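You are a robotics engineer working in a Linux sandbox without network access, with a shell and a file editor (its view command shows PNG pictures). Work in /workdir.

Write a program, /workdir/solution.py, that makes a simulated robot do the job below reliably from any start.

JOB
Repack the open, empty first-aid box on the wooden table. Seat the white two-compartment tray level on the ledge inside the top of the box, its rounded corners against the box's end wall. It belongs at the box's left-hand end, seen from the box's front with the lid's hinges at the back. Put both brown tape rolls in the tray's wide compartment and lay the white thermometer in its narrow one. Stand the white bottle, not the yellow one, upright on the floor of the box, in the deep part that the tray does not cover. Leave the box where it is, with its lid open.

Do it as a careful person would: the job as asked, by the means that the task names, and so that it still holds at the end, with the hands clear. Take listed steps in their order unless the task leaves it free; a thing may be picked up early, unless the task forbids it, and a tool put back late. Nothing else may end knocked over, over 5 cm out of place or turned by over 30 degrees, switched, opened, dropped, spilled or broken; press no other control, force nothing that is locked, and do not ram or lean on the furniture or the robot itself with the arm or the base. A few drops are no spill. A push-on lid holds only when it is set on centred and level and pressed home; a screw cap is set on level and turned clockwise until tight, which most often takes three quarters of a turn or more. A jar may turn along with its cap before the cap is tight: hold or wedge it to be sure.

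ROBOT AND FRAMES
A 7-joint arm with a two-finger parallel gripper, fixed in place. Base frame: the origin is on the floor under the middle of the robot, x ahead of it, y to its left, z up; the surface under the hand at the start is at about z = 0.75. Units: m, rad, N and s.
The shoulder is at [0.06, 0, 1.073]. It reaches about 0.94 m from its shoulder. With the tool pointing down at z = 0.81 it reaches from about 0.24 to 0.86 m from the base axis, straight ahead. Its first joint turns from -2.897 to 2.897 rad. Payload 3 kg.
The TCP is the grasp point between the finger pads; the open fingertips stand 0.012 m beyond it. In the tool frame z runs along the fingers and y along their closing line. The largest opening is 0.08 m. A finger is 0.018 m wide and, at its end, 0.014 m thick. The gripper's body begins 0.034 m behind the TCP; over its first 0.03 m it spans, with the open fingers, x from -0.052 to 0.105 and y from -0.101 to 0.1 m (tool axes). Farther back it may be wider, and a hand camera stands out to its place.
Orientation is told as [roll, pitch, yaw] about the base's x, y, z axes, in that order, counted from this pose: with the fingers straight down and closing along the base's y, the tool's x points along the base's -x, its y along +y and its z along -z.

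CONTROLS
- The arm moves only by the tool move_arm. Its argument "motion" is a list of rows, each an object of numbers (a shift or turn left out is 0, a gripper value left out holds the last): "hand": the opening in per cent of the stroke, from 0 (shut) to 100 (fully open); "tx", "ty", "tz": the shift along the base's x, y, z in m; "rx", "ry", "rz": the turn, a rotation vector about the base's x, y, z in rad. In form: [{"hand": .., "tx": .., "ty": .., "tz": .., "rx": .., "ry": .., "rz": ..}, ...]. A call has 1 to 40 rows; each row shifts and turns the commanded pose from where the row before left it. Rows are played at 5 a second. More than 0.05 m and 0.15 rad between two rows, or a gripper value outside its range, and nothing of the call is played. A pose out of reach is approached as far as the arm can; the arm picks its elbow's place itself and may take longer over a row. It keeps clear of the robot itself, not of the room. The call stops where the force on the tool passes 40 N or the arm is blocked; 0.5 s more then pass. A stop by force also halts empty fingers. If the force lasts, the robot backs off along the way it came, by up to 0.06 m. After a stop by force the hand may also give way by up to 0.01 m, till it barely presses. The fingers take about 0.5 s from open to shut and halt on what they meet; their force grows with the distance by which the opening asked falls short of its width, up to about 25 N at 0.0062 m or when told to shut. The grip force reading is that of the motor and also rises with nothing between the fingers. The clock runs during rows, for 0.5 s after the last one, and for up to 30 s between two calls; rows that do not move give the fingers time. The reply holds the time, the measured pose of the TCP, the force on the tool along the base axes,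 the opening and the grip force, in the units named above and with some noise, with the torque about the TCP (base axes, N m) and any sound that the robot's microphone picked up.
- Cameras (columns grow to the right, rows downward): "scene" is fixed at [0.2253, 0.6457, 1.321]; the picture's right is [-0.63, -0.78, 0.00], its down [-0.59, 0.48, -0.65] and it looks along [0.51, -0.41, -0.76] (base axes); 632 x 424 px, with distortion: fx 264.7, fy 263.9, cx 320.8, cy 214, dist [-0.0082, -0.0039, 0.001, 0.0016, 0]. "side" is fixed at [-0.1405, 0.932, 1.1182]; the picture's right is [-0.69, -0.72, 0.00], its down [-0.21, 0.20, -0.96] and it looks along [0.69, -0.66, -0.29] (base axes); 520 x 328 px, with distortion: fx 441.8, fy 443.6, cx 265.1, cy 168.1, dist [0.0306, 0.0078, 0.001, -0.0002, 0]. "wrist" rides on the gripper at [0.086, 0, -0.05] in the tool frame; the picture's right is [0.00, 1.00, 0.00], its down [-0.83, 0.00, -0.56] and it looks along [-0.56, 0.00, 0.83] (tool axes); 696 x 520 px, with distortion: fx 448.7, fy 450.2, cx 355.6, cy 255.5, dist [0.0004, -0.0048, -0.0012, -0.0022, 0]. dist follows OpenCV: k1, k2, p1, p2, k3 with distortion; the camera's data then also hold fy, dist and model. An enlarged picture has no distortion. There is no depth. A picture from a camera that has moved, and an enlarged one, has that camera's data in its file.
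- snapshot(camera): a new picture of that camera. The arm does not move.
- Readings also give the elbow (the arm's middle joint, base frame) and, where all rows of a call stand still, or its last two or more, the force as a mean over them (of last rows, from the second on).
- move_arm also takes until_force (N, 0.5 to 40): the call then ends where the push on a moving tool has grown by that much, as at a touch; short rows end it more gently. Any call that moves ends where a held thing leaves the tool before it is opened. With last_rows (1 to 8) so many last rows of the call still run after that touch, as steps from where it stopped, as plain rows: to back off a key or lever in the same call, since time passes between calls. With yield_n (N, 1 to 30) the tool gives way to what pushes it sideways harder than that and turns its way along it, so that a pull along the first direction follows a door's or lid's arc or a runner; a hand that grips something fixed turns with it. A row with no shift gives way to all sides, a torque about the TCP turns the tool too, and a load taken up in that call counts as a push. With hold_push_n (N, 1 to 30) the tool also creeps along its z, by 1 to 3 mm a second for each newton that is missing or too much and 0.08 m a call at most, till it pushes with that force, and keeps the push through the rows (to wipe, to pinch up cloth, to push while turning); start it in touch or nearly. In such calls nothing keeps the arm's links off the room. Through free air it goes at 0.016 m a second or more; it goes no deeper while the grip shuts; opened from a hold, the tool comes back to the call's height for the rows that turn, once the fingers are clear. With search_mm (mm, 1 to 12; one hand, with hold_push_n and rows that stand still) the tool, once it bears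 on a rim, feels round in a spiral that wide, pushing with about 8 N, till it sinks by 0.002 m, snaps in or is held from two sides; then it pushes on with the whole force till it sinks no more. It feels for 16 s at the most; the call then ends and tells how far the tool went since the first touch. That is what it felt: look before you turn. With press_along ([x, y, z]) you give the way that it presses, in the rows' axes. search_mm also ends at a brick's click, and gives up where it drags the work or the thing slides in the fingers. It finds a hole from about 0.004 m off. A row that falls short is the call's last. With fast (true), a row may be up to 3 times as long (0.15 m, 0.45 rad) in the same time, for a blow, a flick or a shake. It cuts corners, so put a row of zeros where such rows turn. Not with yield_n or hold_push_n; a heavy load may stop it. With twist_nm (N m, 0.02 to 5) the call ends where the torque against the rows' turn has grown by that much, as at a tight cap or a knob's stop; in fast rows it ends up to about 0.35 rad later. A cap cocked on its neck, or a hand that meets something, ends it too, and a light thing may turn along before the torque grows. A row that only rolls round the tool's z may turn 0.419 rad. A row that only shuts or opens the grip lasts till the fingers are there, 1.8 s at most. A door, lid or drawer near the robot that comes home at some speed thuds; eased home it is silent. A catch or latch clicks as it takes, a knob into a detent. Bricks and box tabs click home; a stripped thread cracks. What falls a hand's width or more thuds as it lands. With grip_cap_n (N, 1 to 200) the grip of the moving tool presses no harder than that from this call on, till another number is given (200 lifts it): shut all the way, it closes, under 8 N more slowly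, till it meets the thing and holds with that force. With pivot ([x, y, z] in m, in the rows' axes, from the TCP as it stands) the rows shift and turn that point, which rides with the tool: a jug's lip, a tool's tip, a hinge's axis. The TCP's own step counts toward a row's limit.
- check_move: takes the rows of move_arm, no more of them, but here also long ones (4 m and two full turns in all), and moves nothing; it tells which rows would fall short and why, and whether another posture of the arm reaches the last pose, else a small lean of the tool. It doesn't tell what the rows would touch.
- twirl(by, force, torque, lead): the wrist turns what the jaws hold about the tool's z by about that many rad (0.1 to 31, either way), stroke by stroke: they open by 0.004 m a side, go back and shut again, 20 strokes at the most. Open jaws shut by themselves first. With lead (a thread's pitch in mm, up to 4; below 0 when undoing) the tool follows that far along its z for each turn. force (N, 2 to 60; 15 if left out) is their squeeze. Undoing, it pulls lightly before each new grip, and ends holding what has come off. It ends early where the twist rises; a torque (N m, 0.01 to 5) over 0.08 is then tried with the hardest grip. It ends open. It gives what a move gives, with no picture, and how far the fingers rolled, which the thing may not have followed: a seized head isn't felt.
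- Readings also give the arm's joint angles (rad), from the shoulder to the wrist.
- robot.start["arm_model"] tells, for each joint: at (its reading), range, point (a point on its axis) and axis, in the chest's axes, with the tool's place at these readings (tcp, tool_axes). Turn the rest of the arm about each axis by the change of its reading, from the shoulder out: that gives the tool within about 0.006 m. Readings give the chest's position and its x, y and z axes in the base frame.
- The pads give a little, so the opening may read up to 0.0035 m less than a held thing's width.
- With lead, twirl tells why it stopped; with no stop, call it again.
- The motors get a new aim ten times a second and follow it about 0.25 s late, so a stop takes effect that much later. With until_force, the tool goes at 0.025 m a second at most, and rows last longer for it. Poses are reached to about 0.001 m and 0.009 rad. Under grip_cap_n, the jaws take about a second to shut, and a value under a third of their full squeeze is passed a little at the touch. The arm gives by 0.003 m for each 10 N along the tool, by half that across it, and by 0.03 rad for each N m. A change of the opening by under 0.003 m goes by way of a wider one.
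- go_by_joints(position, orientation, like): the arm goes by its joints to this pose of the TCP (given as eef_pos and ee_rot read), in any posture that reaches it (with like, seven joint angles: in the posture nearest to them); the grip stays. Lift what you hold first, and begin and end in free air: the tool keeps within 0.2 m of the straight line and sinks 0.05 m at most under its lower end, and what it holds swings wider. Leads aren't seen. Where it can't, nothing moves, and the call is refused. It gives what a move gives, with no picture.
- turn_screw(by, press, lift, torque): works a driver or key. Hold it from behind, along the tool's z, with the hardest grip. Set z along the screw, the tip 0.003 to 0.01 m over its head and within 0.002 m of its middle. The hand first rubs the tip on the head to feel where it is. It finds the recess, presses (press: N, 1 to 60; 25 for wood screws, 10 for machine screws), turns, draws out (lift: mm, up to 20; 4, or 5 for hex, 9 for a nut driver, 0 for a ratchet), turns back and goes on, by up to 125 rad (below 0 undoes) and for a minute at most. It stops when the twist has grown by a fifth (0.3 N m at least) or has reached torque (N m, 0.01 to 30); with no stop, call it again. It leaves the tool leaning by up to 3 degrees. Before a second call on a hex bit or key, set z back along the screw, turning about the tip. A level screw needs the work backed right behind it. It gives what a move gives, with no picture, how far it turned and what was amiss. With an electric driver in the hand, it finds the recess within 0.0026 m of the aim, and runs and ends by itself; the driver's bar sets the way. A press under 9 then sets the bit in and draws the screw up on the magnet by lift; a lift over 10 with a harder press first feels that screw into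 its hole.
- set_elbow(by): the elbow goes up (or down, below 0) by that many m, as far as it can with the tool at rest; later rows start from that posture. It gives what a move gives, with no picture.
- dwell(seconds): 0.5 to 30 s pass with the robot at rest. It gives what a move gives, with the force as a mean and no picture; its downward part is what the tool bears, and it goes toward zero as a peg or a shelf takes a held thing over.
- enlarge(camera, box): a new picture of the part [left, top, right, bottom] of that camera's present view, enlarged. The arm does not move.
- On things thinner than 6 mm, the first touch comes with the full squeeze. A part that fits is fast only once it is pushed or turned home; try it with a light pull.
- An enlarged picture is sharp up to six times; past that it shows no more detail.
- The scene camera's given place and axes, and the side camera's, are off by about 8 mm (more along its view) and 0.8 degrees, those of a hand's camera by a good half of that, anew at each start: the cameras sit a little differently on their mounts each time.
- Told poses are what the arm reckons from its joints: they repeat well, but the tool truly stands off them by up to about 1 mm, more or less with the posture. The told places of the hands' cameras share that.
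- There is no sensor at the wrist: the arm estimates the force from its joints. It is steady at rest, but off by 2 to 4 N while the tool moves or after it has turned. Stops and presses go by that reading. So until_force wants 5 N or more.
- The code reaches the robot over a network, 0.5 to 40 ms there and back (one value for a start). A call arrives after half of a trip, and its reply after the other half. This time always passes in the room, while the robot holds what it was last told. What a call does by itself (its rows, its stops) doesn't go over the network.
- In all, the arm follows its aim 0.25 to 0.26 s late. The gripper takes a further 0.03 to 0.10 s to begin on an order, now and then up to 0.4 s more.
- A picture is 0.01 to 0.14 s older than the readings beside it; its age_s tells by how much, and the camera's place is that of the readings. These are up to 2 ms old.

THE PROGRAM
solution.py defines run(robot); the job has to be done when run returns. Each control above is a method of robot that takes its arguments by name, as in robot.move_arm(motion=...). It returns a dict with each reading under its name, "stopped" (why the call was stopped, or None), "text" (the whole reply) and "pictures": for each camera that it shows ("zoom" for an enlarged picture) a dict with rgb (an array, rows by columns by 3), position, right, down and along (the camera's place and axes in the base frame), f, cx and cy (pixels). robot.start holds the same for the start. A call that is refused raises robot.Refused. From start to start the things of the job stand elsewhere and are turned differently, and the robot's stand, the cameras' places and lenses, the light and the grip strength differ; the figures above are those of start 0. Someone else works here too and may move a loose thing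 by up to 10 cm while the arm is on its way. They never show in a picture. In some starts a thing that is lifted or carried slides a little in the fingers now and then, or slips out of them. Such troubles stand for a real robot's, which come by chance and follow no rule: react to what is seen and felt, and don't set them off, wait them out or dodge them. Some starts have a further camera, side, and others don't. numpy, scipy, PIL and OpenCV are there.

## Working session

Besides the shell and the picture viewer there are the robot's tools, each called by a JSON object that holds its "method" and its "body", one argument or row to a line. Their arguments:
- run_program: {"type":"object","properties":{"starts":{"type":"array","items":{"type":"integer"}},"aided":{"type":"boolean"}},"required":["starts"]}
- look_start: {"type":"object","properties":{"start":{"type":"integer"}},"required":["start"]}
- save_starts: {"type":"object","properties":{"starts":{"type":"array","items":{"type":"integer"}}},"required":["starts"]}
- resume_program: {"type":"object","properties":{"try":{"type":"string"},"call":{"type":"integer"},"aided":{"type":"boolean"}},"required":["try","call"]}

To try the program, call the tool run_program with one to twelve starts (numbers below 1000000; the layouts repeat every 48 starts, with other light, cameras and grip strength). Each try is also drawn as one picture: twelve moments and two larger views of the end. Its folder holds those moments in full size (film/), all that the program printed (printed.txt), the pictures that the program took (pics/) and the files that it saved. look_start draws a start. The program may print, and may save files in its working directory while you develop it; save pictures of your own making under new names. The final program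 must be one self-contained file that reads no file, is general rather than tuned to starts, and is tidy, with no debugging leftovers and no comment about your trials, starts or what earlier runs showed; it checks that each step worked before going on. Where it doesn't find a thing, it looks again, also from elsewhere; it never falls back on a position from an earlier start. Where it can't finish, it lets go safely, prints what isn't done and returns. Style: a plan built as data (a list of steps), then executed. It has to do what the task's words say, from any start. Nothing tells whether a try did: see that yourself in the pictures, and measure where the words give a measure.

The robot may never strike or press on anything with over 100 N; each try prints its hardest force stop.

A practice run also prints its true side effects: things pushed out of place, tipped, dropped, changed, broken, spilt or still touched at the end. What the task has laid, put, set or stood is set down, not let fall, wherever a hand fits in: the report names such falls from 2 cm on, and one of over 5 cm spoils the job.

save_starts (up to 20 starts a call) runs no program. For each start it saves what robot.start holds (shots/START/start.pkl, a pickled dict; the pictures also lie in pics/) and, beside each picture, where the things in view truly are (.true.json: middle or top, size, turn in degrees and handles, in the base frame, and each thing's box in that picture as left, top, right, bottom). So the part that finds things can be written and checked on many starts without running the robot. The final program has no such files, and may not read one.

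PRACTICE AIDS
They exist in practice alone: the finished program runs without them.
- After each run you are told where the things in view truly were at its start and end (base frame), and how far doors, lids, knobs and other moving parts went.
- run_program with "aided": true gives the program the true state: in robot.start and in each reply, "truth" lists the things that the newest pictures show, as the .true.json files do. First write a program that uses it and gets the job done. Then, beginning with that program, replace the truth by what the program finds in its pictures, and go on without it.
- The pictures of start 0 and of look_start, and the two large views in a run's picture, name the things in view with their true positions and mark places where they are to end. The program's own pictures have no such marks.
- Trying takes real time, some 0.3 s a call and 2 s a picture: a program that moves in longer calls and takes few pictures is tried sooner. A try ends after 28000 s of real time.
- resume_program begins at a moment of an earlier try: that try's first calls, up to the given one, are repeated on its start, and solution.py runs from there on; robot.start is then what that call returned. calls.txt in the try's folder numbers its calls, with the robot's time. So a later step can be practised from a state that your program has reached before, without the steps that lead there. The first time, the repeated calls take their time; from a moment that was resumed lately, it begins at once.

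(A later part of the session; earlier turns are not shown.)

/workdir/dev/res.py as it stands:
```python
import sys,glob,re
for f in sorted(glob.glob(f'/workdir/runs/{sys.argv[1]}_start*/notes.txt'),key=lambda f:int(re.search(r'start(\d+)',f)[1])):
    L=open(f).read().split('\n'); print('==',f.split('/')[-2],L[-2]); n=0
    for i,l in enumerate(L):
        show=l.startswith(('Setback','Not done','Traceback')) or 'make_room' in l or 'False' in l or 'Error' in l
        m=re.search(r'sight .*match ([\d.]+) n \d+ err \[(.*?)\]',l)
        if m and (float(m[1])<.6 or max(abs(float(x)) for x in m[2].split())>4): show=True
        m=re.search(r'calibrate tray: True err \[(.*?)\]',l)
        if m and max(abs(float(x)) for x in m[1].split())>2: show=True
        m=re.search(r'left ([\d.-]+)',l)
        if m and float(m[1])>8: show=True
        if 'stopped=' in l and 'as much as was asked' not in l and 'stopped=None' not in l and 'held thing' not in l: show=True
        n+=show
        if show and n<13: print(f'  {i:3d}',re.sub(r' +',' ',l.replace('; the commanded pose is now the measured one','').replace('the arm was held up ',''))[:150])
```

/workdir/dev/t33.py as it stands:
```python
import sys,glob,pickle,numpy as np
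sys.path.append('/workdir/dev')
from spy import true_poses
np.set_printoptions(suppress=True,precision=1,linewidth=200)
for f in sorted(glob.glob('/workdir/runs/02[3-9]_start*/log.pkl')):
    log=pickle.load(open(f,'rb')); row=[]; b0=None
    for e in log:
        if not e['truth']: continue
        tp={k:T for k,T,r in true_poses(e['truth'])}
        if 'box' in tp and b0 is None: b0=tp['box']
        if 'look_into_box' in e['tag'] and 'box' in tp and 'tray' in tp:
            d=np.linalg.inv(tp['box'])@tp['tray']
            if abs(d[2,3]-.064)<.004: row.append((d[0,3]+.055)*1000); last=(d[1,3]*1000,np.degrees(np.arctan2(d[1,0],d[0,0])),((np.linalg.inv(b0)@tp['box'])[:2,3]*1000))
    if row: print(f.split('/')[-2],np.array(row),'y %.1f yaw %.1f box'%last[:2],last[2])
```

{"method": "run_program", "body": {
  "starts": [99,101,104,109,110,115,118,122,123,124,125,127],
  "aided": true
}}

```text
start 99: the program ran to its end; ended at 340 s after 216 calls; force stops 0; side effects: none; picture: runs/030_start99/film.png
truly, at the start (base frame, m): lift-out tray middle [0.569, 0.208, 0.766], turned 81.0 degrees; first-aid box ledge top [0.777, 0.244, 0.814], turned -89.0 degrees; plaster tape roll middle [0.607, 0.485, 0.762], turned -46.0 degrees; wide tray well top [0.566, 0.188, 0.753], turned 81.0 degrees; plaster tape roll middle [0.326, 0.406, 0.762], turned 68.0 degrees; digital thermometer middle [0.341, 0.505, 0.755], turned -176.0 degrees; narrow tray well top [0.575, 0.247, 0.753], turned 81.0 degrees; alcohol bottle middle [0.415, 0.431, 0.806], turned -28.0 degrees; bottle cap middle [0.415, 0.431, 0.857], turned -28.0 degrees; thermometer button middle [0.394, 0.508, 0.762], slid to -0.0 (shut 0.0, open 0.001); long wrapped bandage middle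 [0.517, 0.034, 0.762]; long gauze roll middle [0.669, 0.39, 0.763]; short gauze roll middle [0.702, 0.342, 0.764]
truly, at the end (base frame, m): lift-out tray middle [0.778, 0.244, 0.831], turned -89.0 degrees; first-aid box ledge top [0.777, 0.245, 0.814], turned -90.0 degrees; plaster tape roll middle [0.741, 0.265, 0.83], turned -91.0 degrees; wide tray well top [0.777, 0.264, 0.817], turned -89.0 degrees; plaster tape roll middle [0.795, 0.265, 0.83], turned 37.0 degrees; digital thermometer middle [0.772, 0.203, 0.823], turned -180.0 degrees; narrow tray well top [0.778, 0.204, 0.817], turned -89.0 degrees; alcohol bottle middle [0.777, 0.131, 0.809], turned -80.0 degrees; long wrapped bandage middle [0.517, 0.034, 0.762]; bottle cap middle [0.777, 0.131, 0.86], turned -80.0 degrees; torn foil wrapper middle [0.612, -0.019, 0.753], its own corners [[0.592, 0.051, 0.75], [0.531, -0.009, 0.762], [0.636, -0.099, 0.77], [0.684, -0.028, 0.759]], 100% lying open; torn paper sleeve middle [0.641, 0.014, 0.754], its own corners [[0.612, 0.038, 0.754], [0.63, -0.018, 0.759], [0.674, -0.008, 0.765], [0.654, 0.048, 0.76]], 100% lying open; paper scrap middle [0.578, -0.083, 0.754], its own corners [[0.557, -0.089, 0.75], [0.589, -0.102, 0.75], [0.593, -0.08, 0.755], [0.568, -0.064, 0.75]], 100% lying open; paper scrap middle [0.737, 0.054, 0.753], its own corners [[0.738, 0.077, 0.751], [0.717, 0.049, 0.751], [0.735, 0.032, 0.753], [0.754, 0.059, 0.75]], 100% lying open; bottle cap middle [0.76, -0.093, 0.839], turned -58.0 degrees; first-aid box middle [0.78, 0.19, 0.802], turned -90.0 degrees
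truly, parts that move: thermometer button slides from 0 (shut) to 1 (open) mm: -0 at the start, -0 to -0 on the way, -0 at the end; clear case lid turns from 0 (shut) to 95 (open) degrees: -0 at the start, -0 to -0 on the way, -0 at the end; red latch turns from 0 (shut) to 70 (open) degrees: 70.7 at the start, 70.7 to 70.7 on the way, 70.7 at the end; first-aid box lid turns from 0 (shut) to 90 (open) degrees: 107.7 at the start, 107.7 to 108.1 on the way, 108.1 at the end; red carry handle turns from 0 (shut) to 90 (open) degrees: 0.3 at the start, 0.3 to 0.4 on the way, 0.4 at the end
The box is packed.

start 101: the program ran to its end; ended at 290 s after 175 calls; force stops 0; side effects: none; picture: runs/030_start101/film.png
truly, at the start (base frame, m): lift-out tray middle [0.515, 0.394, 0.766], turned -172.0 degrees; first-aid box ledge top [0.777, 0.294, 0.814], turned -89.0 degrees; plaster tape roll middle [0.472, 0.626, 0.762], turned 17.0 degrees; wide tray well top [0.535, 0.397, 0.753], turned -172.0 degrees; plaster tape roll middle [0.444, 0.169, 0.762], turned 16.0 degrees; digital thermometer middle [0.341, 0.362, 0.755], turned -118.0 degrees; narrow tray well top [0.475, 0.389, 0.753], turned -172.0 degrees; alcohol bottle middle [0.251, 0.4, 0.806], turned -43.0 degrees; long wrapped bandage middle [0.516, 0.084, 0.762]; paper scrap middle [0.578, -0.033, 0.754], its own corners [[0.557, -0.039, 0.75], [0.589, -0.052, 0.75], [0.593, -0.03, 0.755], [0.568, -0.014, 0.75]], 100% lying open; clear case lid middle [0.56, -0.148, 0.778], turned to -0.0 degrees (shut 0.0, open 95.0); torn foil wrapper middle [0.612, 0.031, 0.753], its own corners [[0.592, 0.102, 0.75], [0.531, 0.041, 0.762], [0.636, -0.049, 0.77], [0.684, 0.022, 0.759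]], 100% lying open; iodine swab sachet middle [0.57, -0.131, 0.758]; alcohol swab sachet middle [0.575, -0.125, 0.756]; clear plastic case middle [0.559, -0.148, 0.761], turned -118.0 degrees; alcohol swab sachet middle [0.546, -0.173, 0.756]
truly, at the end (base frame, m): lift-out tray middle [0.771, 0.294, 0.831], turned -91.0 degrees; first-aid box ledge top [0.771, 0.295, 0.814], turned -90.0 degrees; plaster tape roll middle [0.734, 0.315, 0.83], turned -32.0 degrees; wide tray well top [0.771, 0.314, 0.817], turned -91.0 degrees; plaster tape roll middle [0.784, 0.315, 0.83], turned 149.0 degrees; digital thermometer middle [0.776, 0.255, 0.823], turned -179.0 degrees; narrow tray well top [0.77, 0.254, 0.817], turned -91.0 degrees; alcohol bottle middle [0.771, 0.184, 0.809], turned 9.0 degrees; long wrapped bandage middle [0.516, 0.084, 0.762]; torn foil wrapper middle [0.612, 0.031, 0.753], its own corners [[0.592, 0.102, 0.75], [0.531, 0.041, 0.762], [0.636, -0.049, 0.77], [0.684, 0.022, 0.759]], 100% lying open; torn paper sleeve middle [0.641, 0.064, 0.754], its own corners [[0.612, 0.088, 0.754], [0.63, 0.032, 0.759], [0.674, 0.042, 0.765], [0.654, 0.098, 0.76]], 100% lying open; bottle cap middle [0.771, 0.184, 0.86], turned 9.0 degrees; paper scrap middle [0.578, -0.033, 0.754], its own corners [[0.557, -0.039, 0.75], [0.589, -0.052, 0.75], [0.593, -0.03, 0.755], [0.568, -0.014, 0.75]], 100% lying open; bottle cap middle [0.76, -0.043, 0.839], turned -58.0 degrees; clear case lid middle [0.56, -0.148, 0.778], turned to -0.0 degrees (shut 0.0, open 95.0); short wrapped bandage middle [0.671, -0.055, 0.763]
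truly, parts that move: clear case lid turns from 0 (shut) to 95 (open) degrees: -0 at the start, -0 to -0 on the way, -0 at the end; thermometer button slides from 0 (shut) to 1 (open) mm: -0 at the start, -0 to -0 on the way, -0 at the end; red latch turns from 0 (shut) to 70 (open) degrees: 70.7 at the start, 70.7 to 70.7 on the way, 70.7 at the end; first-aid box lid turns from 0 (shut) to 90 (open) degrees: 107.7 at the start, 107.7 to 111.1 on the way, 111 at the end; red carry handle turns from 0 (shut) to 90 (open) degrees: 0.3 at the start, 0.3 to 0.4 on the way, 0.4 at the end
The box is packed.

start 104: the program ran to its end; ended at 342 s after 200 calls; force stops 0; side effects: none; picture: runs/030_start104/film.png
truly, at the start (base frame, m): lift-out tray middle [0.575, 0.327, 0.766], turned 0.0 degrees; first-aid box ledge top [0.777, 0.344, 0.814], turned -89.0 degrees; plaster tape roll middle [0.47, 0.684, 0.762], turned -56.0 degrees; wide tray well top [0.555, 0.327, 0.753], turned 0.0 degrees; plaster tape roll middle [0.425, 0.46, 0.762], turned 73.0 degrees; digital thermometer middle [0.392, 0.554, 0.755], turned -127.0 degrees; narrow tray well top [0.615, 0.327, 0.753], turned 0.0 degrees; alcohol bottle middle [0.36, 0.247, 0.806], turned 99.0 degrees; first-aid box well top [0.779, 0.233, 0.753], turned -89.0 degrees; bottle cap middle [0.36, 0.247, 0.857], turned 99.0 degrees; long wrapped bandage middle [0.517, 0.134, 0.762]; paper scrap middle [0.578, 0.017, 0.754], its own corners [[0.557, 0.011, 0.75], [0.589, -0.002, 0.75], [0.593, 0.02, 0.755], [0.568, 0.036, 0.75]], 100% lying open; torn foil wrapper middle [0.612, 0.081, 0.753], its own corners [[0.592, 0.151, 0.75], [0.531, 0.091, 0.762], [0.636, 0.001, 0.77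], [0.684, 0.072, 0.759]], 100% lying open; torn paper sleeve middle [0.641, 0.114, 0.754], its own corners [[0.612, 0.138, 0.754], [0.63, 0.082, 0.759], [0.674, 0.092, 0.765], [0.654, 0.148, 0.76]], 100% lying open; clear case lid middle [0.559, -0.098, 0.778], turned to -0.0 degrees (shut 0.0, open 95.0); iodine swab sachet middle [0.57, -0.081, 0.758]
truly, at the end (base frame, m): lift-out tray middle [0.778, 0.345, 0.831], turned -89.0 degrees; first-aid box ledge top [0.778, 0.346, 0.814], turned -90.0 degrees; plaster tape roll middle [0.742, 0.368, 0.83], turned -128.0 degrees; wide tray well top [0.778, 0.365, 0.817], turned -89.0 degrees; plaster tape roll middle [0.79, 0.368, 0.83], turned -81.0 degrees; digital thermometer middle [0.772, 0.305, 0.823], turned -179.0 degrees; narrow tray well top [0.779, 0.305, 0.817], turned -89.0 degrees; alcohol bottle middle [0.778, 0.235, 0.809], turned -129.0 degrees; long wrapped bandage middle [0.517, 0.134, 0.762]; torn foil wrapper middle [0.612, 0.081, 0.753], its own corners [[0.592, 0.151, 0.75], [0.531, 0.091, 0.762], [0.636, 0.001, 0.77], [0.684, 0.072, 0.759]], 100% lying open; paper scrap middle [0.578, 0.017, 0.754], its own corners [[0.557, 0.011, 0.75], [0.589, -0.002, 0.75], [0.593, 0.02, 0.755], [0.568, 0.036, 0.75]], 100% lying open; torn paper sleeve middle [0.641, 0.114, 0.754], its own corners [[0.612, 0.138, 0.754], [0.63, 0.082, 0.759], [0.674, 0.092, 0.765], [0.654, 0.148, 0.76]], 100% lying open; bottle cap middle [0.778, 0.235, 0.86], turned -129.0 degrees; clear case lid middle [0.559, -0.098, 0.778], turned to -0.0 degrees (shut 0.0, open 95.0); bottle cap middle [0.76, 0.007, 0.839], turned -58.0 degrees; alcohol swab sachet middle [0.575, -0.075, 0.756]
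truly, parts that move: clear case lid turns from 0 (shut) to 95 (open) degrees: -0 at the start, -0 to -0 on the way, -0 at the end; red latch turns from 0 (shut) to 70 (open) degrees: 70.7 at the start, 70.7 to 70.7 on the way, 70.7 at the end; first-aid box lid turns from 0 (shut) to 90 (open) degrees: 107.7 at the start, 107.7 to 108.1 on the way, 108.1 at the end; red carry handle turns from 0 (shut) to 90 (open) degrees: 0.3 at the start, 0.3 to 0.3 on the way, 0.3 at the end; thermometer button slides from 0 (shut) to 1 (open) mm: -0 at the start, -0 to -0 on the way, -0 at the end
The box is packed.

start 109: the program ran to its end; ended at 289 s after 164 calls; force stops 0; side effects: none; picture: runs/030_start109/film.png
truly, at the start (base frame, m): lift-out tray middle [0.57, 0.359, 0.766], turned -160.0 degrees; first-aid box ledge top [0.695, 0.546, 0.814], turned -44.0 degrees; plaster tape roll middle [0.185, 0.584, 0.762], turned -74.0 degrees; wide tray well top [0.589, 0.366, 0.753], turned -160.0 degrees; plaster tape roll middle [0.385, 0.354, 0.762], turned -1.0 degrees; digital thermometer middle [0.161, 0.476, 0.755], turned 102.0 degrees; narrow tray well top [0.532, 0.346, 0.753], turned -160.0 degrees; alcohol bottle middle [0.434, 0.048, 0.806], turned -107.0 degrees; first-aid box well top [0.774, 0.468, 0.753], turned -44.0 degrees; thermometer button middle [0.173, 0.423, 0.762], slid to -0.0 (shut 0.0, open 0.001); bottle cap middle [0.434, 0.048, 0.857], turned -107.0 degrees
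truly, at the end (base frame, m): lift-out tray middle [0.694, 0.546, 0.831], turned -45.0 degrees; first-aid box ledge top [0.693, 0.547, 0.814], turned -45.0 degrees; plaster tape roll middle [0.654, 0.537, 0.83], turned -22.0 degrees; wide tray well top [0.68, 0.56, 0.817], turned -45.0 degrees; plaster tape roll middle [0.689, 0.572, 0.83], turned 137.0 degrees; digital thermometer middle [0.719, 0.515, 0.823], turned -135.0 degrees; narrow tray well top [0.723, 0.518, 0.817], turned -45.0 degrees; alcohol bottle middle [0.774, 0.467, 0.809], turned 54.0 degrees; long wrapped bandage middle [0.659, 0.213, 0.762]
truly, parts that move: thermometer button slides from 0 (shut) to 1 (open) mm: -0 at the start, -0 to -0 on the way, -0 at the end; red latch turns from 0 (shut) to 70 (open) degrees: 70.7 at the start, 70.7 to 70.7 on the way, 70.7 at the end; first-aid box lid turns from 0 (shut) to 90 (open) degrees: 107.7 at the start, 107.7 to 108.5 on the way, 108.5 at the end; red carry handle turns from 0 (shut) to 90 (open) degrees: 0.3 at the start, 0.3 to 0.3 on the way, 0.3 at the end; clear case lid turns from 0 (shut) to 95 (open) degrees: -0 at the start, -0 to -0 on the way, -0 at the end
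The box is packed.

start 110: the program ran to its end; ended at 318 s after 189 calls; force stops 0; side effects: none; picture: runs/030_start110/film.png
truly, at the start (base frame, m): lift-out tray middle [0.532, 0.236, 0.766], turned -15.0 degrees; first-aid box ledge top [0.827, 0.244, 0.814], turned -89.0 degrees; plaster tape roll middle [0.542, 0.601, 0.762], turned -101.0 degrees; wide tray well top [0.513, 0.241, 0.753], turned -15.0 degrees; plaster tape roll middle [0.286, 0.32, 0.762], turned 26.0 degrees; digital thermometer middle [0.405, 0.584, 0.755], turned 81.0 degrees; narrow tray well top [0.571, 0.226, 0.753], turned -15.0 degrees; alcohol bottle middle [0.459, 0.419, 0.806], turned 151.0 degrees; bottle cap middle [0.459, 0.419, 0.857], turned 151.0 degrees; thermometer button middle [0.396, 0.532, 0.762], slid to -0.0 (shut 0.0, open 0.001); long gauze roll middle [0.719, 0.39, 0.763]
truly, at the end (base frame, m): lift-out tray middle [0.827, 0.243, 0.831], turned -90.0 degrees; first-aid box ledge top [0.828, 0.245, 0.814], turned -90.0 degrees; plaster tape roll middle [0.794, 0.265, 0.83], turned 169.0 degrees; wide tray well top [0.827, 0.263, 0.817], turned -90.0 degrees; plaster tape roll middle [0.841, 0.264, 0.83], turned -120.0 degrees; digital thermometer middle [0.826, 0.202, 0.823], turned -179.0 degrees; narrow tray well top [0.828, 0.203, 0.817], turned -90.0 degrees; alcohol bottle middle [0.829, 0.132, 0.809], turned -79.0 degrees; long wrapped bandage middle [0.567, 0.034, 0.762]; torn foil wrapper middle [0.662, -0.019, 0.753], its own corners [[0.642, 0.051, 0.75], [0.581, -0.009, 0.762], [0.686, -0.099, 0.77], [0.734, -0.028, 0.759]], 100% lying open; torn paper sleeve middle [0.691, 0.014, 0.754], its own corners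 [[0.662, 0.038, 0.754], [0.68, -0.018, 0.759], [0.724, -0.008, 0.765], [0.704, 0.047, 0.76]], 100% lying open; paper scrap middle [0.628, -0.083, 0.754], its own corners [[0.607, -0.089, 0.75], [0.639, -0.102, 0.75], [0.643, -0.08, 0.755], [0.618, -0.064, 0.75]], 100% lying open; bottle cap middle [0.829, 0.132, 0.86], turned -79.0 degrees
truly, parts that move: thermometer button slides from 0 (shut) to 1 (open) mm: -0 at the start, -0 to -0 on the way, -0 at the end; clear case lid turns from 0 (shut) to 95 (open) degrees: -0 at the start, -0 to -0 on the way, -0 at the end; red latch turns from 0 (shut) to 70 (open) degrees: 70.7 at the start, 70.7 to 70.7 on the way, 70.7 at the end; first-aid box lid turns from 0 (shut) to 90 (open) degrees: 107.7 at the start, 107.7 to 108 on the way, 108 at the end; red carry handle turns from 0 (shut) to 90 (open) degrees: 0.3 at the start, 0.3 to 0.4 on the way, 0.4 at the end
The box is packed.

start 115: the program ran to its end; ended at 403 s after 222 calls; force stops 0; side effects: none; picture: runs/030_start115/film.png
truly, at the start (base frame, m): lift-out tray middle [0.614, 0.307, 0.766], turned -24.0 degrees; first-aid box ledge top [0.827, 0.344, 0.814], turned -89.0 degrees; plaster tape roll middle [0.612, 0.654, 0.762], turned -50.0 degrees; wide tray well top [0.596, 0.315, 0.753], turned -24.0 degrees; plaster tape roll middle [0.358, 0.475, 0.762], turned 11.0 degrees; digital thermometer middle [0.345, 0.674, 0.755], turned 157.0 degrees; narrow tray well top [0.651, 0.291, 0.753], turned -24.0 degrees; alcohol bottle middle [0.349, 0.545, 0.806], turned 66.0 degrees; bottle cap middle [0.349, 0.545, 0.857], turned 66.0 degrees; long wrapped bandage middle [0.567, 0.134, 0.762]
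truly, at the end (base frame, m): lift-out tray middle [0.827, 0.345, 0.831], turned -90.0 degrees; first-aid box ledge top [0.826, 0.346, 0.814], turned -90.0 degrees; plaster tape roll middle [0.779, 0.367, 0.83], turned -160.0 degrees; wide tray well top [0.826, 0.365, 0.817], turned -90.0 degrees; plaster tape roll middle [0.821, 0.367, 0.83], turned -93.0 degrees; digital thermometer middle [0.823, 0.304, 0.823], turned -180.0 degrees; narrow tray well top [0.827, 0.305, 0.817], turned -90.0 degrees; alcohol bottle middle [0.826, 0.234, 0.809], turned -113.0 degrees; long wrapped bandage middle [0.567, 0.134, 0.762]; paper scrap middle [0.628, 0.017, 0.754], its own corners [[0.607, 0.011, 0.75], [0.639, -0.002, 0.75], [0.643, 0.02, 0.755], [0.618, 0.036, 0.75]], 100% lying open; torn foil wrapper middle [0.662, 0.081, 0.753], its own corners [[0.642, 0.151, 0.75], [0.581, 0.091, 0.762], [0.686, 0.001, 0.77], [0.734, 0.072, 0.759]], 100% lying open; torn paper sleeve middle [0.691, 0.114, 0.754], its own corners [[0.662, 0.138, 0.754], [0.68, 0.082, 0.759], [0.724, 0.092, 0.765], [0.704, 0.147, 0.76]], 100% lying open; clear case lid middle [0.609, -0.098, 0.778], turned to -0.0 degrees (shut 0.0, open 95.0); iodine swab sachet middle [0.62, -0.081, 0.758]; alcohol swab sachet middle [0.625, -0.075, 0.756]; bottle cap middle [0.826, 0.234, 0.86], turned -113.0 degrees
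truly, parts that move: clear case lid turns from 0 (shut) to 95 (open) degrees: -0 at the start, -0 to -0 on the way, -0 at the end; red latch turns from 0 (shut) to 70 (open) degrees: 70.7 at the start, 70.7 to 70.7 on the way, 70.7 at the end; first-aid box lid turns from 0 (shut) to 90 (open) degrees: 107.7 at the start, 107.7 to 108.8 on the way, 108.8 at the end; red carry handle turns from 0 (shut) to 90 (open) degrees: 0.3 at the start, 0.3 to 0.4 on the way, 0.4 at the end; thermometer button slides from 0 (shut) to 1 (open) mm: -0 at the start, -0 to -0 on the way, -0 at the end
The box is packed.

start 118: the program ran to its end; ended at 327 s after 200 calls; force stops 0; side effects: none; picture: runs/030_start118/film.png
truly, at the start (base frame, m): lift-out tray middle [0.585, 0.213, 0.766], turned -21.0 degrees; first-aid box ledge top [0.777, 0.244, 0.814], turned -89.0 degrees; plaster tape roll middle [0.516, 0.546, 0.762], turned -37.0 degrees; wide tray well top [0.566, 0.22, 0.753], turned -21.0 degrees; plaster tape roll middle [0.408, 0.543, 0.762], turned 3.0 degrees; digital thermometer middle [0.274, 0.351, 0.755], turned 125.0 degrees; narrow tray well top [0.622, 0.198, 0.753], turned -21.0 degrees; alcohol bottle middle [0.312, 0.464, 0.806], turned 43.0 degrees; first-aid box well top [0.779, 0.133, 0.753], turned -89.0 degrees; bottle cap middle [0.312, 0.464, 0.857], turned 43.0 degrees; thermometer button middle [0.304, 0.307, 0.762], slid to -0.0 (shut 0.0, open 0.001)
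truly, at the end (base frame, m): lift-out tray middle [0.777, 0.244, 0.831], turned -89.0 degrees; first-aid box ledge top [0.776, 0.246, 0.814], turned -90.0 degrees; plaster tape roll middle [0.742, 0.266, 0.83], turned -84.0 degrees; wide tray well top [0.776, 0.264, 0.817], turned -89.0 degrees; plaster tape roll middle [0.795, 0.267, 0.83], turned -22.0 degrees; digital thermometer middle [0.784, 0.204, 0.823], turned 1.0 degrees; narrow tray well top [0.777, 0.204, 0.817], turned -89.0 degrees; alcohol bottle middle [0.777, 0.133, 0.809], turned -1.0 degrees; long wrapped bandage middle [0.517, 0.034, 0.762]; thermometer button middle [0.73, 0.204, 0.829], slid to -0.0 (shut 0.0, open 0.001); bottle cap middle [0.777, 0.133, 0.86], turned -1.0 degrees; torn foil wrapper middle [0.612, -0.019, 0.753], its own corners [[0.592, 0.051, 0.75], [0.531, -0.009, 0.762], [0.636, -0.099, 0.77], [0.684, -0.028, 0.759]], 100% lying open; torn paper sleeve middle [0.641, 0.014, 0.754], its own corners [[0.612, 0.038, 0.754], [0.63, -0.018, 0.759], [0.674, -0.008, 0.765], [0.654, 0.048, 0.76]], 100% lying open; paper scrap middle [0.578, -0.083, 0.754], its own corners [[0.557, -0.089, 0.75], [0.589, -0.102, 0.75], [0.593, -0.08, 0.755], [0.568, -0.064, 0.75]], 100% lying open; bottle cap middle [0.76, -0.093, 0.839], turned -58.0 degrees; paper scrap middle [0.737, 0.054, 0.753], its own corners [[0.738, 0.077, 0.751], [0.717, 0.049, 0.751], [0.735, 0.032, 0.753], [0.754, 0.059, 0.75]], 100% lying open
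truly, parts that move: thermometer button slides from 0 (shut) to 1 (open) mm: -0 at the start, -0 to -0 on the way, -0 at the end; clear case lid turns from 0 (shut) to 95 (open) degrees: -0 at the start, -0 to -0 on the way, -0 at the end; red latch turns from 0 (shut) to 70 (open) degrees: 70.7 at the start, 70.7 to 70.7 on the way, 70.7 at the end; first-aid box lid turns from 0 (shut) to 90 (open) degrees: 107.7 at the start, 107.7 to 108.9 on the way, 108.9 at the end; red carry handle turns from 0 (shut) to 90 (open) degrees: 0.3 at the start, 0.3 to 0.4 on the way, 0.4 at the end
The box is packed.

start 122: the program ran to its end; ended at 305 s after 183 calls; force stops 0; side effects: none; picture: runs/030_start122/film.png
truly, at the start (base frame, m): lift-out tray middle [0.437, 0.601, 0.766], turned -36.0 degrees; first-aid box ledge top [0.233, 0.765, 0.814], turned 46.0 degrees; plaster tape roll middle [0.234, 0.326, 0.762], turned -69.0 degrees; wide tray well top [0.421, 0.613, 0.753], turned -36.0 degrees; plaster tape roll middle [0.557, 0.447, 0.762], turned -15.0 degrees; digital thermometer middle [0.416, 0.28, 0.755], turned 134.0 degrees; narrow tray well top [0.47, 0.578, 0.753], turned -36.0 degrees; alcohol bottle middle [0.528, 0.332, 0.806], turned 113.0 degrees; first-aid box well top [0.31, 0.845, 0.753], turned 46.0 degrees; bottle cap middle [0.528, 0.332, 0.857], turned 113.0 degrees; thermometer button middle [0.453, 0.242, 0.762], slid to -0.0 (shut 0.0, open 0.001)
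truly, at the end (base frame, m): lift-out tray middle [0.234, 0.765, 0.831], turned 44.0 degrees; first-aid box ledge top [0.232, 0.764, 0.814], turned 45.0 degrees; plaster tape roll middle [0.205, 0.765, 0.83], turned 159.0 degrees; wide tray well top [0.22, 0.751, 0.817], turned 44.0 degrees; plaster tape roll middle [0.243, 0.725, 0.83], turned -86.0 degrees; digital thermometer middle [0.262, 0.792, 0.823], turned -43.0 degrees; narrow tray well top [0.263, 0.793, 0.817], turned 44.0 degrees; alcohol bottle middle [0.301, 0.837, 0.809], turned -119.0 degrees; first-aid box well top [0.311, 0.842, 0.753], turned 45.0 degrees; long gauze roll middle [0.206, 0.586, 0.763]; short gauze roll middle [0.216, 0.643, 0.764]
truly, parts that move: thermometer button slides from 0 (shut) to 1 (open) mm: -0 at the start, -0 to -0 on the way, -0 at the end; red latch turns from 0 (shut) to 70 (open) degrees: 70.7 at the start, 70.7 to 70.7 on the way, 70.7 at the end; first-aid box lid turns from 0 (shut) to 90 (open) degrees: 107.7 at the start, 107.7 to 108.8 on the way, 108.8 at the end; red carry handle turns from 0 (shut) to 90 (open) degrees: 0.3 at the start, 0.3 to 0.4 on the way, 0.4 at the end
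The box is packed.

start 123: the program ran to its end; ended at 284 s after 162 calls; force stops 0; side effects: none; picture: runs/030_start123/film.png
truly, at the start (base frame, m): lift-out tray middle [0.246, -0.515, 0.766], turned 59.0 degrees; first-aid box ledge top [0.294, -0.777, 0.814], turned -179.0 degrees; plaster tape roll middle [0.382, -0.526, 0.762], turned -116.0 degrees; wide tray well top [0.235, -0.532, 0.753], turned 59.0 degrees; plaster tape roll middle [0.418, -0.272, 0.762], turned 174.0 degrees; digital thermometer middle [0.637, -0.408, 0.755], turned 68.0 degrees; narrow tray well top [0.267, -0.481, 0.753], turned 59.0 degrees; alcohol bottle middle [0.257, -0.259, 0.806], turned -84.0 degrees; first-aid box well top [0.183, -0.779, 0.753], turned -179.0 degrees; clear case lid middle [-0.148, -0.559, 0.778], turned to -0.0 degrees (shut 0.0, open 95.0); iodine swab sachet middle [-0.132, -0.57, 0.758]; clear plastic case middle [-0.148, -0.559, 0.761], turned 152.0 degrees; alcohol swab sachet middle [-0.125, -0.575, 0.756]; alcohol swab sachet middle [-0.173, -0.546, 0.756]; cough syrup carton middle [-0.184, -0.615, 0.771], turned -118.0 degrees; carton flap middle [-0.121, -0.649, 0.771], turned to -0.0 degrees (shut 0.0, open 88.0)
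truly, at the end (base frame, m): lift-out tray middle [0.291, -0.777, 0.831], turned -179.0 degrees; first-aid box ledge top [0.294, -0.777, 0.814], turned -179.0 degrees; plaster tape roll middle [0.312, -0.794, 0.83], turned 76.0 degrees; wide tray well top [0.311, -0.777, 0.817], turned -179.0 degrees; plaster tape roll middle [0.311, -0.741, 0.83], turned -78.0 degrees; digital thermometer middle [0.25, -0.772, 0.823], turned 91.0 degrees; narrow tray well top [0.251, -0.778, 0.817], turned -179.0 degrees; alcohol bottle middle [0.181, -0.779, 0.809], turned 37.0 degrees; long wrapped bandage middle [0.084, -0.517, 0.762]; torn foil wrapper middle [0.031, -0.612, 0.753], its own corners [[0.101, -0.592, 0.75], [0.041, -0.531, 0.762], [-0.049, -0.636, 0.77], [0.022, -0.684, 0.759]], 100% lying open; torn paper sleeve middle [0.064, -0.641, 0.754], its own corners [[0.088, -0.612, 0.754], [0.032, -0.63, 0.759], [0.042, -0.674, 0.765], [0.097, -0.654, 0.76]], 100% lying open; paper scrap middle [-0.033, -0.578, 0.754], its own corners [[-0.039, -0.557, 0.75], [-0.052, -0.589, 0.75], [-0.03, -0.593, 0.755], [-0.014, -0.568, 0.75]], 100% lying open; bottle cap middle [0.181, -0.779, 0.86], turned 37.0 degrees
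truly, parts that move: clear case lid turns from 0 (shut) to 95 (open) degrees: -0 at the start, -0 to -0 on the way, -0 at the end; carton flap turns from 0 (shut) to 88 (open) degrees: -0 at the start, -0 to -0 on the way, -0 at the end; red latch turns from 0 (shut) to 70 (open) degrees: 70.7 at the start, 70.7 to 70.7 on the way, 70.7 at the end; first-aid box lid turns from 0 (shut) to 90 (open) degrees: 107.7 at the start, 107.7 to 107.8 on the way, 107.8 at the end; red carry handle turns from 0 (shut) to 90 (open) degrees: 0.3 at the start, 0.3 to 0.4 on the way, 0.4 at the end; thermometer button slides from 0 (shut) to 1 (open) mm: -0 at the start, -0 to -0 on the way, -0 at the end
The box is packed.

start 124: the program ran to its end; ended at 280 s after 170 calls; force stops 0; side effects: none; picture: runs/030_start124/film.png
truly, at the start (base frame, m): lift-out tray middle [0.45, 0.195, 0.766], turned 122.0 degrees; first-aid box ledge top [0.777, 0.244, 0.814], turned -89.0 degrees; plaster tape roll middle [0.586, 0.488, 0.762], turned 38.0 degrees; wide tray well top [0.461, 0.178, 0.753], turned 122.0 degrees; plaster tape roll middle [0.271, 0.455, 0.762], turned -155.0 degrees; digital thermometer middle [0.359, 0.575, 0.755], turned -109.0 degrees; narrow tray well top [0.429, 0.229, 0.753], turned 122.0 degrees; alcohol bottle middle [0.384, 0.051, 0.806], turned 62.0 degrees; bottle cap middle [0.384, 0.051, 0.857], turned 62.0 degrees; long wrapped bandage middle [0.517, 0.034, 0.762]
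truly, at the end (base frame, m): lift-out tray middle [0.777, 0.243, 0.831], turned -89.0 degrees; first-aid box ledge top [0.777, 0.245, 0.814], turned -90.0 degrees; plaster tape roll middle [0.795, 0.265, 0.83], turned 8.0 degrees; wide tray well top [0.777, 0.263, 0.817], turned -89.0 degrees; plaster tape roll middle [0.741, 0.264, 0.83], turned 150.0 degrees; digital thermometer middle [0.773, 0.202, 0.823], turned -180.0 degrees; narrow tray well top [0.777, 0.203, 0.817], turned -89.0 degrees; alcohol bottle middle [0.777, 0.131, 0.809], turned -157.0 degrees; long wrapped bandage middle [0.517, 0.034, 0.762]; bottle cap middle [0.777, 0.131, 0.86], turned -157.0 degrees; torn foil wrapper middle [0.612, -0.019, 0.753], its own corners [[0.592, 0.051, 0.75], [0.531, -0.009, 0.762], [0.636, -0.099, 0.77], [0.684, -0.028, 0.759]], 100% lying open; torn paper sleeve middle [0.641, 0.014, 0.754], its own corners [[0.612, 0.038, 0.754], [0.63, -0.018, 0.759], [0.674, -0.008, 0.765], [0.654, 0.048, 0.76]], 100% lying open; paper scrap middle [0.578, -0.083, 0.754], its own corners [[0.557, -0.089, 0.75], [0.589, -0.102, 0.75], [0.593, -0.08, 0.755], [0.568, -0.064, 0.75]], 100% lying open; bottle cap middle [0.76, -0.093, 0.839], turned -58.0 degrees; paper scrap middle [0.737, 0.054, 0.753], its own corners [[0.738, 0.077, 0.751], [0.717, 0.049, 0.751], [0.735, 0.032, 0.753], [0.754, 0.059, 0.75]], 100% lying open; first-aid box middle [0.779, 0.19, 0.802], turned -90.0 degrees
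truly, parts that move: clear case lid turns from 0 (shut) to 95 (open) degrees: -0 at the start, -0 to -0 on the way, -0 at the end; thermometer button slides from 0 (shut) to 1 (open) mm: -0 at the start, -0 to -0 on the way, -0 at the end; red latch turns from 0 (shut) to 70 (open) degrees: 70.7 at the start, 70.7 to 70.7 on the way, 70.7 at the end; first-aid box lid turns from 0 (shut) to 90 (open) degrees: 107.7 at the start, 107.7 to 108.2 on the way, 108.2 at the end; red carry handle turns from 0 (shut) to 90 (open) degrees: 0.3 at the start, 0.3 to 0.3 on the way, 0.3 at the end
The box is packed.

start 125: the program ran to its end; ended at 282 s after 175 calls; force stops 0; side effects: none; picture: runs/030_start125/film.png
truly, at the start (base frame, m): lift-out tray middle [0.513, 0.203, 0.766], turned 4.0 degrees; first-aid box ledge top [0.777, 0.244, 0.814], turned -89.0 degrees; plaster tape roll middle [0.55, 0.384, 0.762], turned 165.0 degrees; wide tray well top [0.493, 0.202, 0.753], turned 4.0 degrees; plaster tape roll middle [0.264, 0.353, 0.762], turned -16.0 degrees; digital thermometer middle [0.462, 0.612, 0.755], turned -21.0 degrees; narrow tray well top [0.553, 0.206, 0.753], turned 4.0 degrees; alcohol bottle middle [0.38, 0.314, 0.806], turned -99.0 degrees; bottle cap middle [0.38, 0.314, 0.857], turned -99.0 degrees; long wrapped bandage middle [0.516, 0.034, 0.762]; torn foil wrapper middle [0.612, -0.019, 0.753], its own corners [[0.592, 0.052, 0.75], [0.531, -0.009, 0.762], [0.636, -0.099, 0.77], [0.684, -0.028, 0.759]], 100% lying open; paper scrap middle [0.578, -0.083, 0.754], its own corners [[0.557, -0.089, 0.75], [0.589, -0.102, 0.75], [0.593, -0.08, 0.755], [0.568, -0.064, 0.75]], 100% lying open; torn paper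 sleeve middle [0.641, 0.014, 0.754], its own corners [[0.612, 0.038, 0.754], [0.63, -0.018, 0.759], [0.674, -0.008, 0.765], [0.654, 0.048, 0.76]], 100% lying open
truly, at the end (base frame, m): lift-out tray middle [0.775, 0.245, 0.831], turned -90.0 degrees; first-aid box ledge top [0.775, 0.246, 0.814], turned -90.0 degrees; plaster tape roll middle [0.738, 0.266, 0.83], turned 117.0 degrees; wide tray well top [0.775, 0.265, 0.817], turned -90.0 degrees; plaster tape roll middle [0.792, 0.268, 0.83], turned 98.0 degrees; digital thermometer middle [0.772, 0.205, 0.823], turned -179.0 degrees; narrow tray well top [0.775, 0.205, 0.817], turned -90.0 degrees; alcohol bottle middle [0.775, 0.134, 0.809], turned -148.0 degrees; long wrapped bandage middle [0.516, 0.034, 0.762]; bottle cap middle [0.775, 0.134, 0.86], turned -148.0 degrees; torn foil wrapper middle [0.612, -0.019, 0.753], its own corners [[0.592, 0.052, 0.75], [0.531, -0.009, 0.762], [0.636, -0.099, 0.77], [0.684, -0.028, 0.759]], 100% lying open; torn paper sleeve middle [0.641, 0.014, 0.754], its own corners [[0.612, 0.038, 0.754], [0.63, -0.018, 0.759], [0.674, -0.008, 0.765], [0.654, 0.048, 0.76]], 100% lying open; paper scrap middle [0.578, -0.083, 0.754], its own corners [[0.557, -0.089, 0.75], [0.589, -0.102, 0.75], [0.593, -0.08, 0.755], [0.568, -0.064, 0.75]], 100% lying open; paper scrap middle [0.737, 0.054, 0.753], its own corners [[0.738, 0.077, 0.751], [0.717, 0.049, 0.751], [0.735, 0.032, 0.753], [0.754, 0.059, 0.75]], 100% lying open; bottle cap middle [0.76, -0.093, 0.839], turned -58.0 degrees; first-aid box middle [0.778, 0.191, 0.802], turned -90.0 degrees
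truly, parts that move: clear case lid turns from 0 (shut) to 95 (open) degrees: -0 at the start, -0 to -0 on the way, -0 at the end; red latch turns from 0 (shut) to 70 (open) degrees: 70.7 at the start, 70.7 to 70.7 on the way, 70.7 at the end; first-aid box lid turns from 0 (shut) to 90 (open) degrees: 107.7 at the start, 107.7 to 109.2 on the way, 109.2 at the end; red carry handle turns from 0 (shut) to 90 (open) degrees: 0.3 at the start, 0.3 to 0.4 on the way, 0.4 at the end; thermometer button slides from 0 (shut) to 1 (open) mm: -0 at the start, -0 to -0 on the way, -0 at the end
The box is packed.

start 127: the program ran to its end; ended at 320 s after 190 calls; force stops 0; side effects: none; picture: runs/030_start127/film.png
truly, at the start (base frame, m): lift-out tray middle [0.56, 0.228, 0.766], turned -80.0 degrees; first-aid box ledge top [0.777, 0.244, 0.814], turned -89.0 degrees; plaster tape roll middle [0.556, 0.61, 0.762], turned -152.0 degrees; wide tray well top [0.557, 0.248, 0.753], turned -80.0 degrees; plaster tape roll middle [0.234, 0.293, 0.762], turned 90.0 degrees; digital thermometer middle [0.417, 0.594, 0.755], turned -11.0 degrees; narrow tray well top [0.567, 0.188, 0.753], turned -80.0 degrees; alcohol bottle middle [0.421, 0.296, 0.806], turned 178.0 degrees; clear case lid middle [0.559, -0.198, 0.778], turned to -0.0 degrees (shut 0.0, open 95.0); paper scrap middle [0.578, -0.083, 0.754], its own corners [[0.557, -0.089, 0.75], [0.589, -0.102, 0.75], [0.593, -0.08, 0.755], [0.568, -0.064, 0.75]], 100% lying open; bottle cap middle [0.76, -0.093, 0.839], turned -58.0 degrees; long wrapped bandage middle [0.517, 0.034, 0.762]; iodine swab sachet middle [0.57, -0.181, 0.758]; alcohol swab sachet middle [0.575, -0.175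, 0.756]; clear plastic case middle [0.559, -0.198, 0.761], turned -118.0 degrees; carton flap middle [0.649, -0.171, 0.771], turned to -0.0 degrees (shut 0.0, open 88.0)
truly, at the end (base frame, m): lift-out tray middle [0.776, 0.244, 0.831], turned -89.0 degrees; first-aid box ledge top [0.776, 0.245, 0.814], turned -90.0 degrees; plaster tape roll middle [0.74, 0.266, 0.83], turned 107.0 degrees; wide tray well top [0.776, 0.264, 0.817], turned -89.0 degrees; plaster tape roll middle [0.795, 0.265, 0.83], turned -140.0 degrees; digital thermometer middle [0.771, 0.204, 0.823], turned -179.0 degrees; narrow tray well top [0.777, 0.204, 0.817], turned -89.0 degrees; alcohol bottle middle [0.776, 0.132, 0.809], turned 127.0 degrees; long wrapped bandage middle [0.517, 0.034, 0.762]; bottle cap middle [0.776, 0.132, 0.86], turned 127.0 degrees; torn foil wrapper middle [0.612, -0.019, 0.753], its own corners [[0.592, 0.051, 0.75], [0.531, -0.009, 0.762], [0.636, -0.099, 0.77], [0.684, -0.028, 0.759]], 100% lying open; torn paper sleeve middle [0.641, 0.014, 0.754], its own corners [[0.612, 0.038, 0.754], [0.63, -0.018, 0.759], [0.674, -0.008, 0.765], [0.654, 0.048, 0.76]], 100% lying open; paper scrap middle [0.578, -0.083, 0.754], its own corners [[0.557, -0.089, 0.75], [0.589, -0.102, 0.75], [0.593, -0.08, 0.755], [0.568, -0.064, 0.75]], 100% lying open; paper scrap middle [0.737, 0.054, 0.753], its own corners [[0.738, 0.077, 0.751], [0.717, 0.049, 0.751], [0.735, 0.032, 0.753], [0.754, 0.059, 0.75]], 100% lying open; bottle cap middle [0.76, -0.093, 0.839], turned -58.0 degrees; first-aid box middle [0.779, 0.19, 0.802], turned -90.0 degrees
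truly, parts that move: clear case lid turns from 0 (shut) to 95 (open) degrees: -0 at the start, -0 to -0 on the way, -0 at the end; carton flap turns from 0 (shut) to 88 (open) degrees: -0 at the start, -0 to -0 on the way, -0 at the end; red latch turns from 0 (shut) to 70 (open) degrees: 70.7 at the start, 70.7 to 70.7 on the way, 70.7 at the end; first-aid box lid turns from 0 (shut) to 90 (open) degrees: 107.7 at the start, 107.7 to 108.7 on the way, 108.7 at the end; red carry handle turns from 0 (shut) to 90 (open) degrees: 0.3 at the start, 0.3 to 0.4 on the way, 0.4 at the end; thermometer button slides from 0 (shut) to 1 (open) mm: -0 at the start, -0 to -0 on the way, -0 at the end
The box is packed.
```

```bash
cd /workdir; python3 dev/res.py 030; sed -i 's/02\[3-9\]/030/' dev/t33.py; python3 dev/t33.py
```

```text
== 030_start99 cpu 43 rss 248
   80  114 192s p24 make_room thermometer
  117 Setback: (stopped in row 5: the held thing left the tool).
== 030_start101 cpu 39 rss 234
   99  150 248s p31 sight thermometer thermometer: True match 0.75 n 1 err [ 5.1 -0.3 -0.5] yaw 0.5 tilt 0/0
== 030_start104 cpu 46 rss 268
   25  40 86s p12 make_room tray
   41  66 124s p17 sight_askew tray tray: True askew False match [0.98, 0.84] err [ 0.5 -1. 0.5] yaw 0.1 tilt 0/0
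== 030_start109 cpu 27 rss 210
== 030_start110 cpu 39 rss 264
   32 Setback: the tray has moved.
   34  56 100s p16 sight_askew tray tray: True askew False match [0.98, 0.98] err [ 1. -0.1 0.5] yaw 0.1 tilt 0/0
== 030_start115 cpu 35 rss 234
   61  84 165s p19 make_room second roll
  103  138 255s p28 make_room thermometer
== 030_start118 cpu 48 rss 269
   25  41 83s p12 make_room tray
   41  67 121s p17 sight_askew tray tray: True askew False match [0.98, 0.97] err [0.3 0.5 0.5] yaw 0.1 tilt 0/0
== 030_start122 cpu 29 rss 228
    5  20 34s p6 calibrate tray: True err [-2.6 0.7 0.5] yaw 0.5 tilt 0/0 lens [ 0.6 3.5 -1.5] [0.96, 0.97, 0.95, 0.98]
   55  81 150s p19 sight box box: True match 0.57 n 5 err [1. 3.5 0. ] yaw 0.4 tilt 0/None
   74  105 185s p23 sight box box: True match 0.57 n 6 err [0.8 3.4 0. ] yaw 0.3 tilt 0/None
   76  105 185s p23 sight first roll roll: True match 0.93 n 1 err [ 4.1 -1. -0.5] tilt 0/0
   80  105 185s p23 make_room thermometer
   99  131 224s p29 sight box box: True match 0.58 n 6 err [0.8 3.4 0. ] yaw 0.2 tilt 0/None
  101  131 224s p29 sight first roll roll: True match 0.95 n 2 err [ 4.1 -1. -0.5] tilt 0/0
  118  156 256s p34 sight box box: True match 0.55 n 6 err [0.7 3.2 0. ] yaw 0.2 tilt 0/None
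== 030_start123 cpu 31 rss 226
== 030_start124 cpu 39 rss 232
== 030_start125 cpu 34 rss 233
== 030_start127 cpu 47 rss 268
   34 Setback: the tray has moved.
   36  62 115s p17 sight_askew tray tray: True askew False match [0.99, 0.98] err [ 0.1 -0.4 0.5] yaw 0.4 tilt 0/0
030_start101 [1. 1. 1. 1. 1.] y 0.0 yaw -1.0 box [-1.1 -6.9]
030_start104 [1. 1. 1. 1. 1.] y 0.0 yaw 1.0 box [-2.   0.1]
030_start109 [1.4 1.4 1.4 1.4 1.4] y 0.0 yaw 0.0 box [-2.1 -1.6]
030_start110 [2. 2. 2. 2. 2.] y -1.0 yaw 0.0 box [-1.   0.1]
030_start115 [1. 2. 2. 1. 1. 1. 1.] y 1.0 yaw 0.0 box [-2.  -1.9]
030_start118 [1. 1. 1. 2. 2.] y 1.0 yaw 1.0 box [-2.  -1.9]
030_start122 [2.1 0.7 0.7 0.7 2.1 2.1] y -0.7 yaw -1.0 box [-1.4 -0.9]
030_start123 [1. 3. 3. 3. 3.] y -0.1 yaw -0.0 box [0. 0.]
030_start124 [2. 2. 2. 2. 2.] y 0.0 yaw 1.0 box [-1.  -0.9]
030_start125 [1. 1. 1. 1. 1.] y 0.0 yaw 0.0 box [-2.  -2.9]
030_start127 [1. 1. 1. 1. 1.] y 0.0 yaw 1.0 box [-1.  -1.9]
030_start99 [1. 1. 1. 1. 1. 1. 1.] y 1.0 yaw 1.0 box [-1.  -0.9]
```

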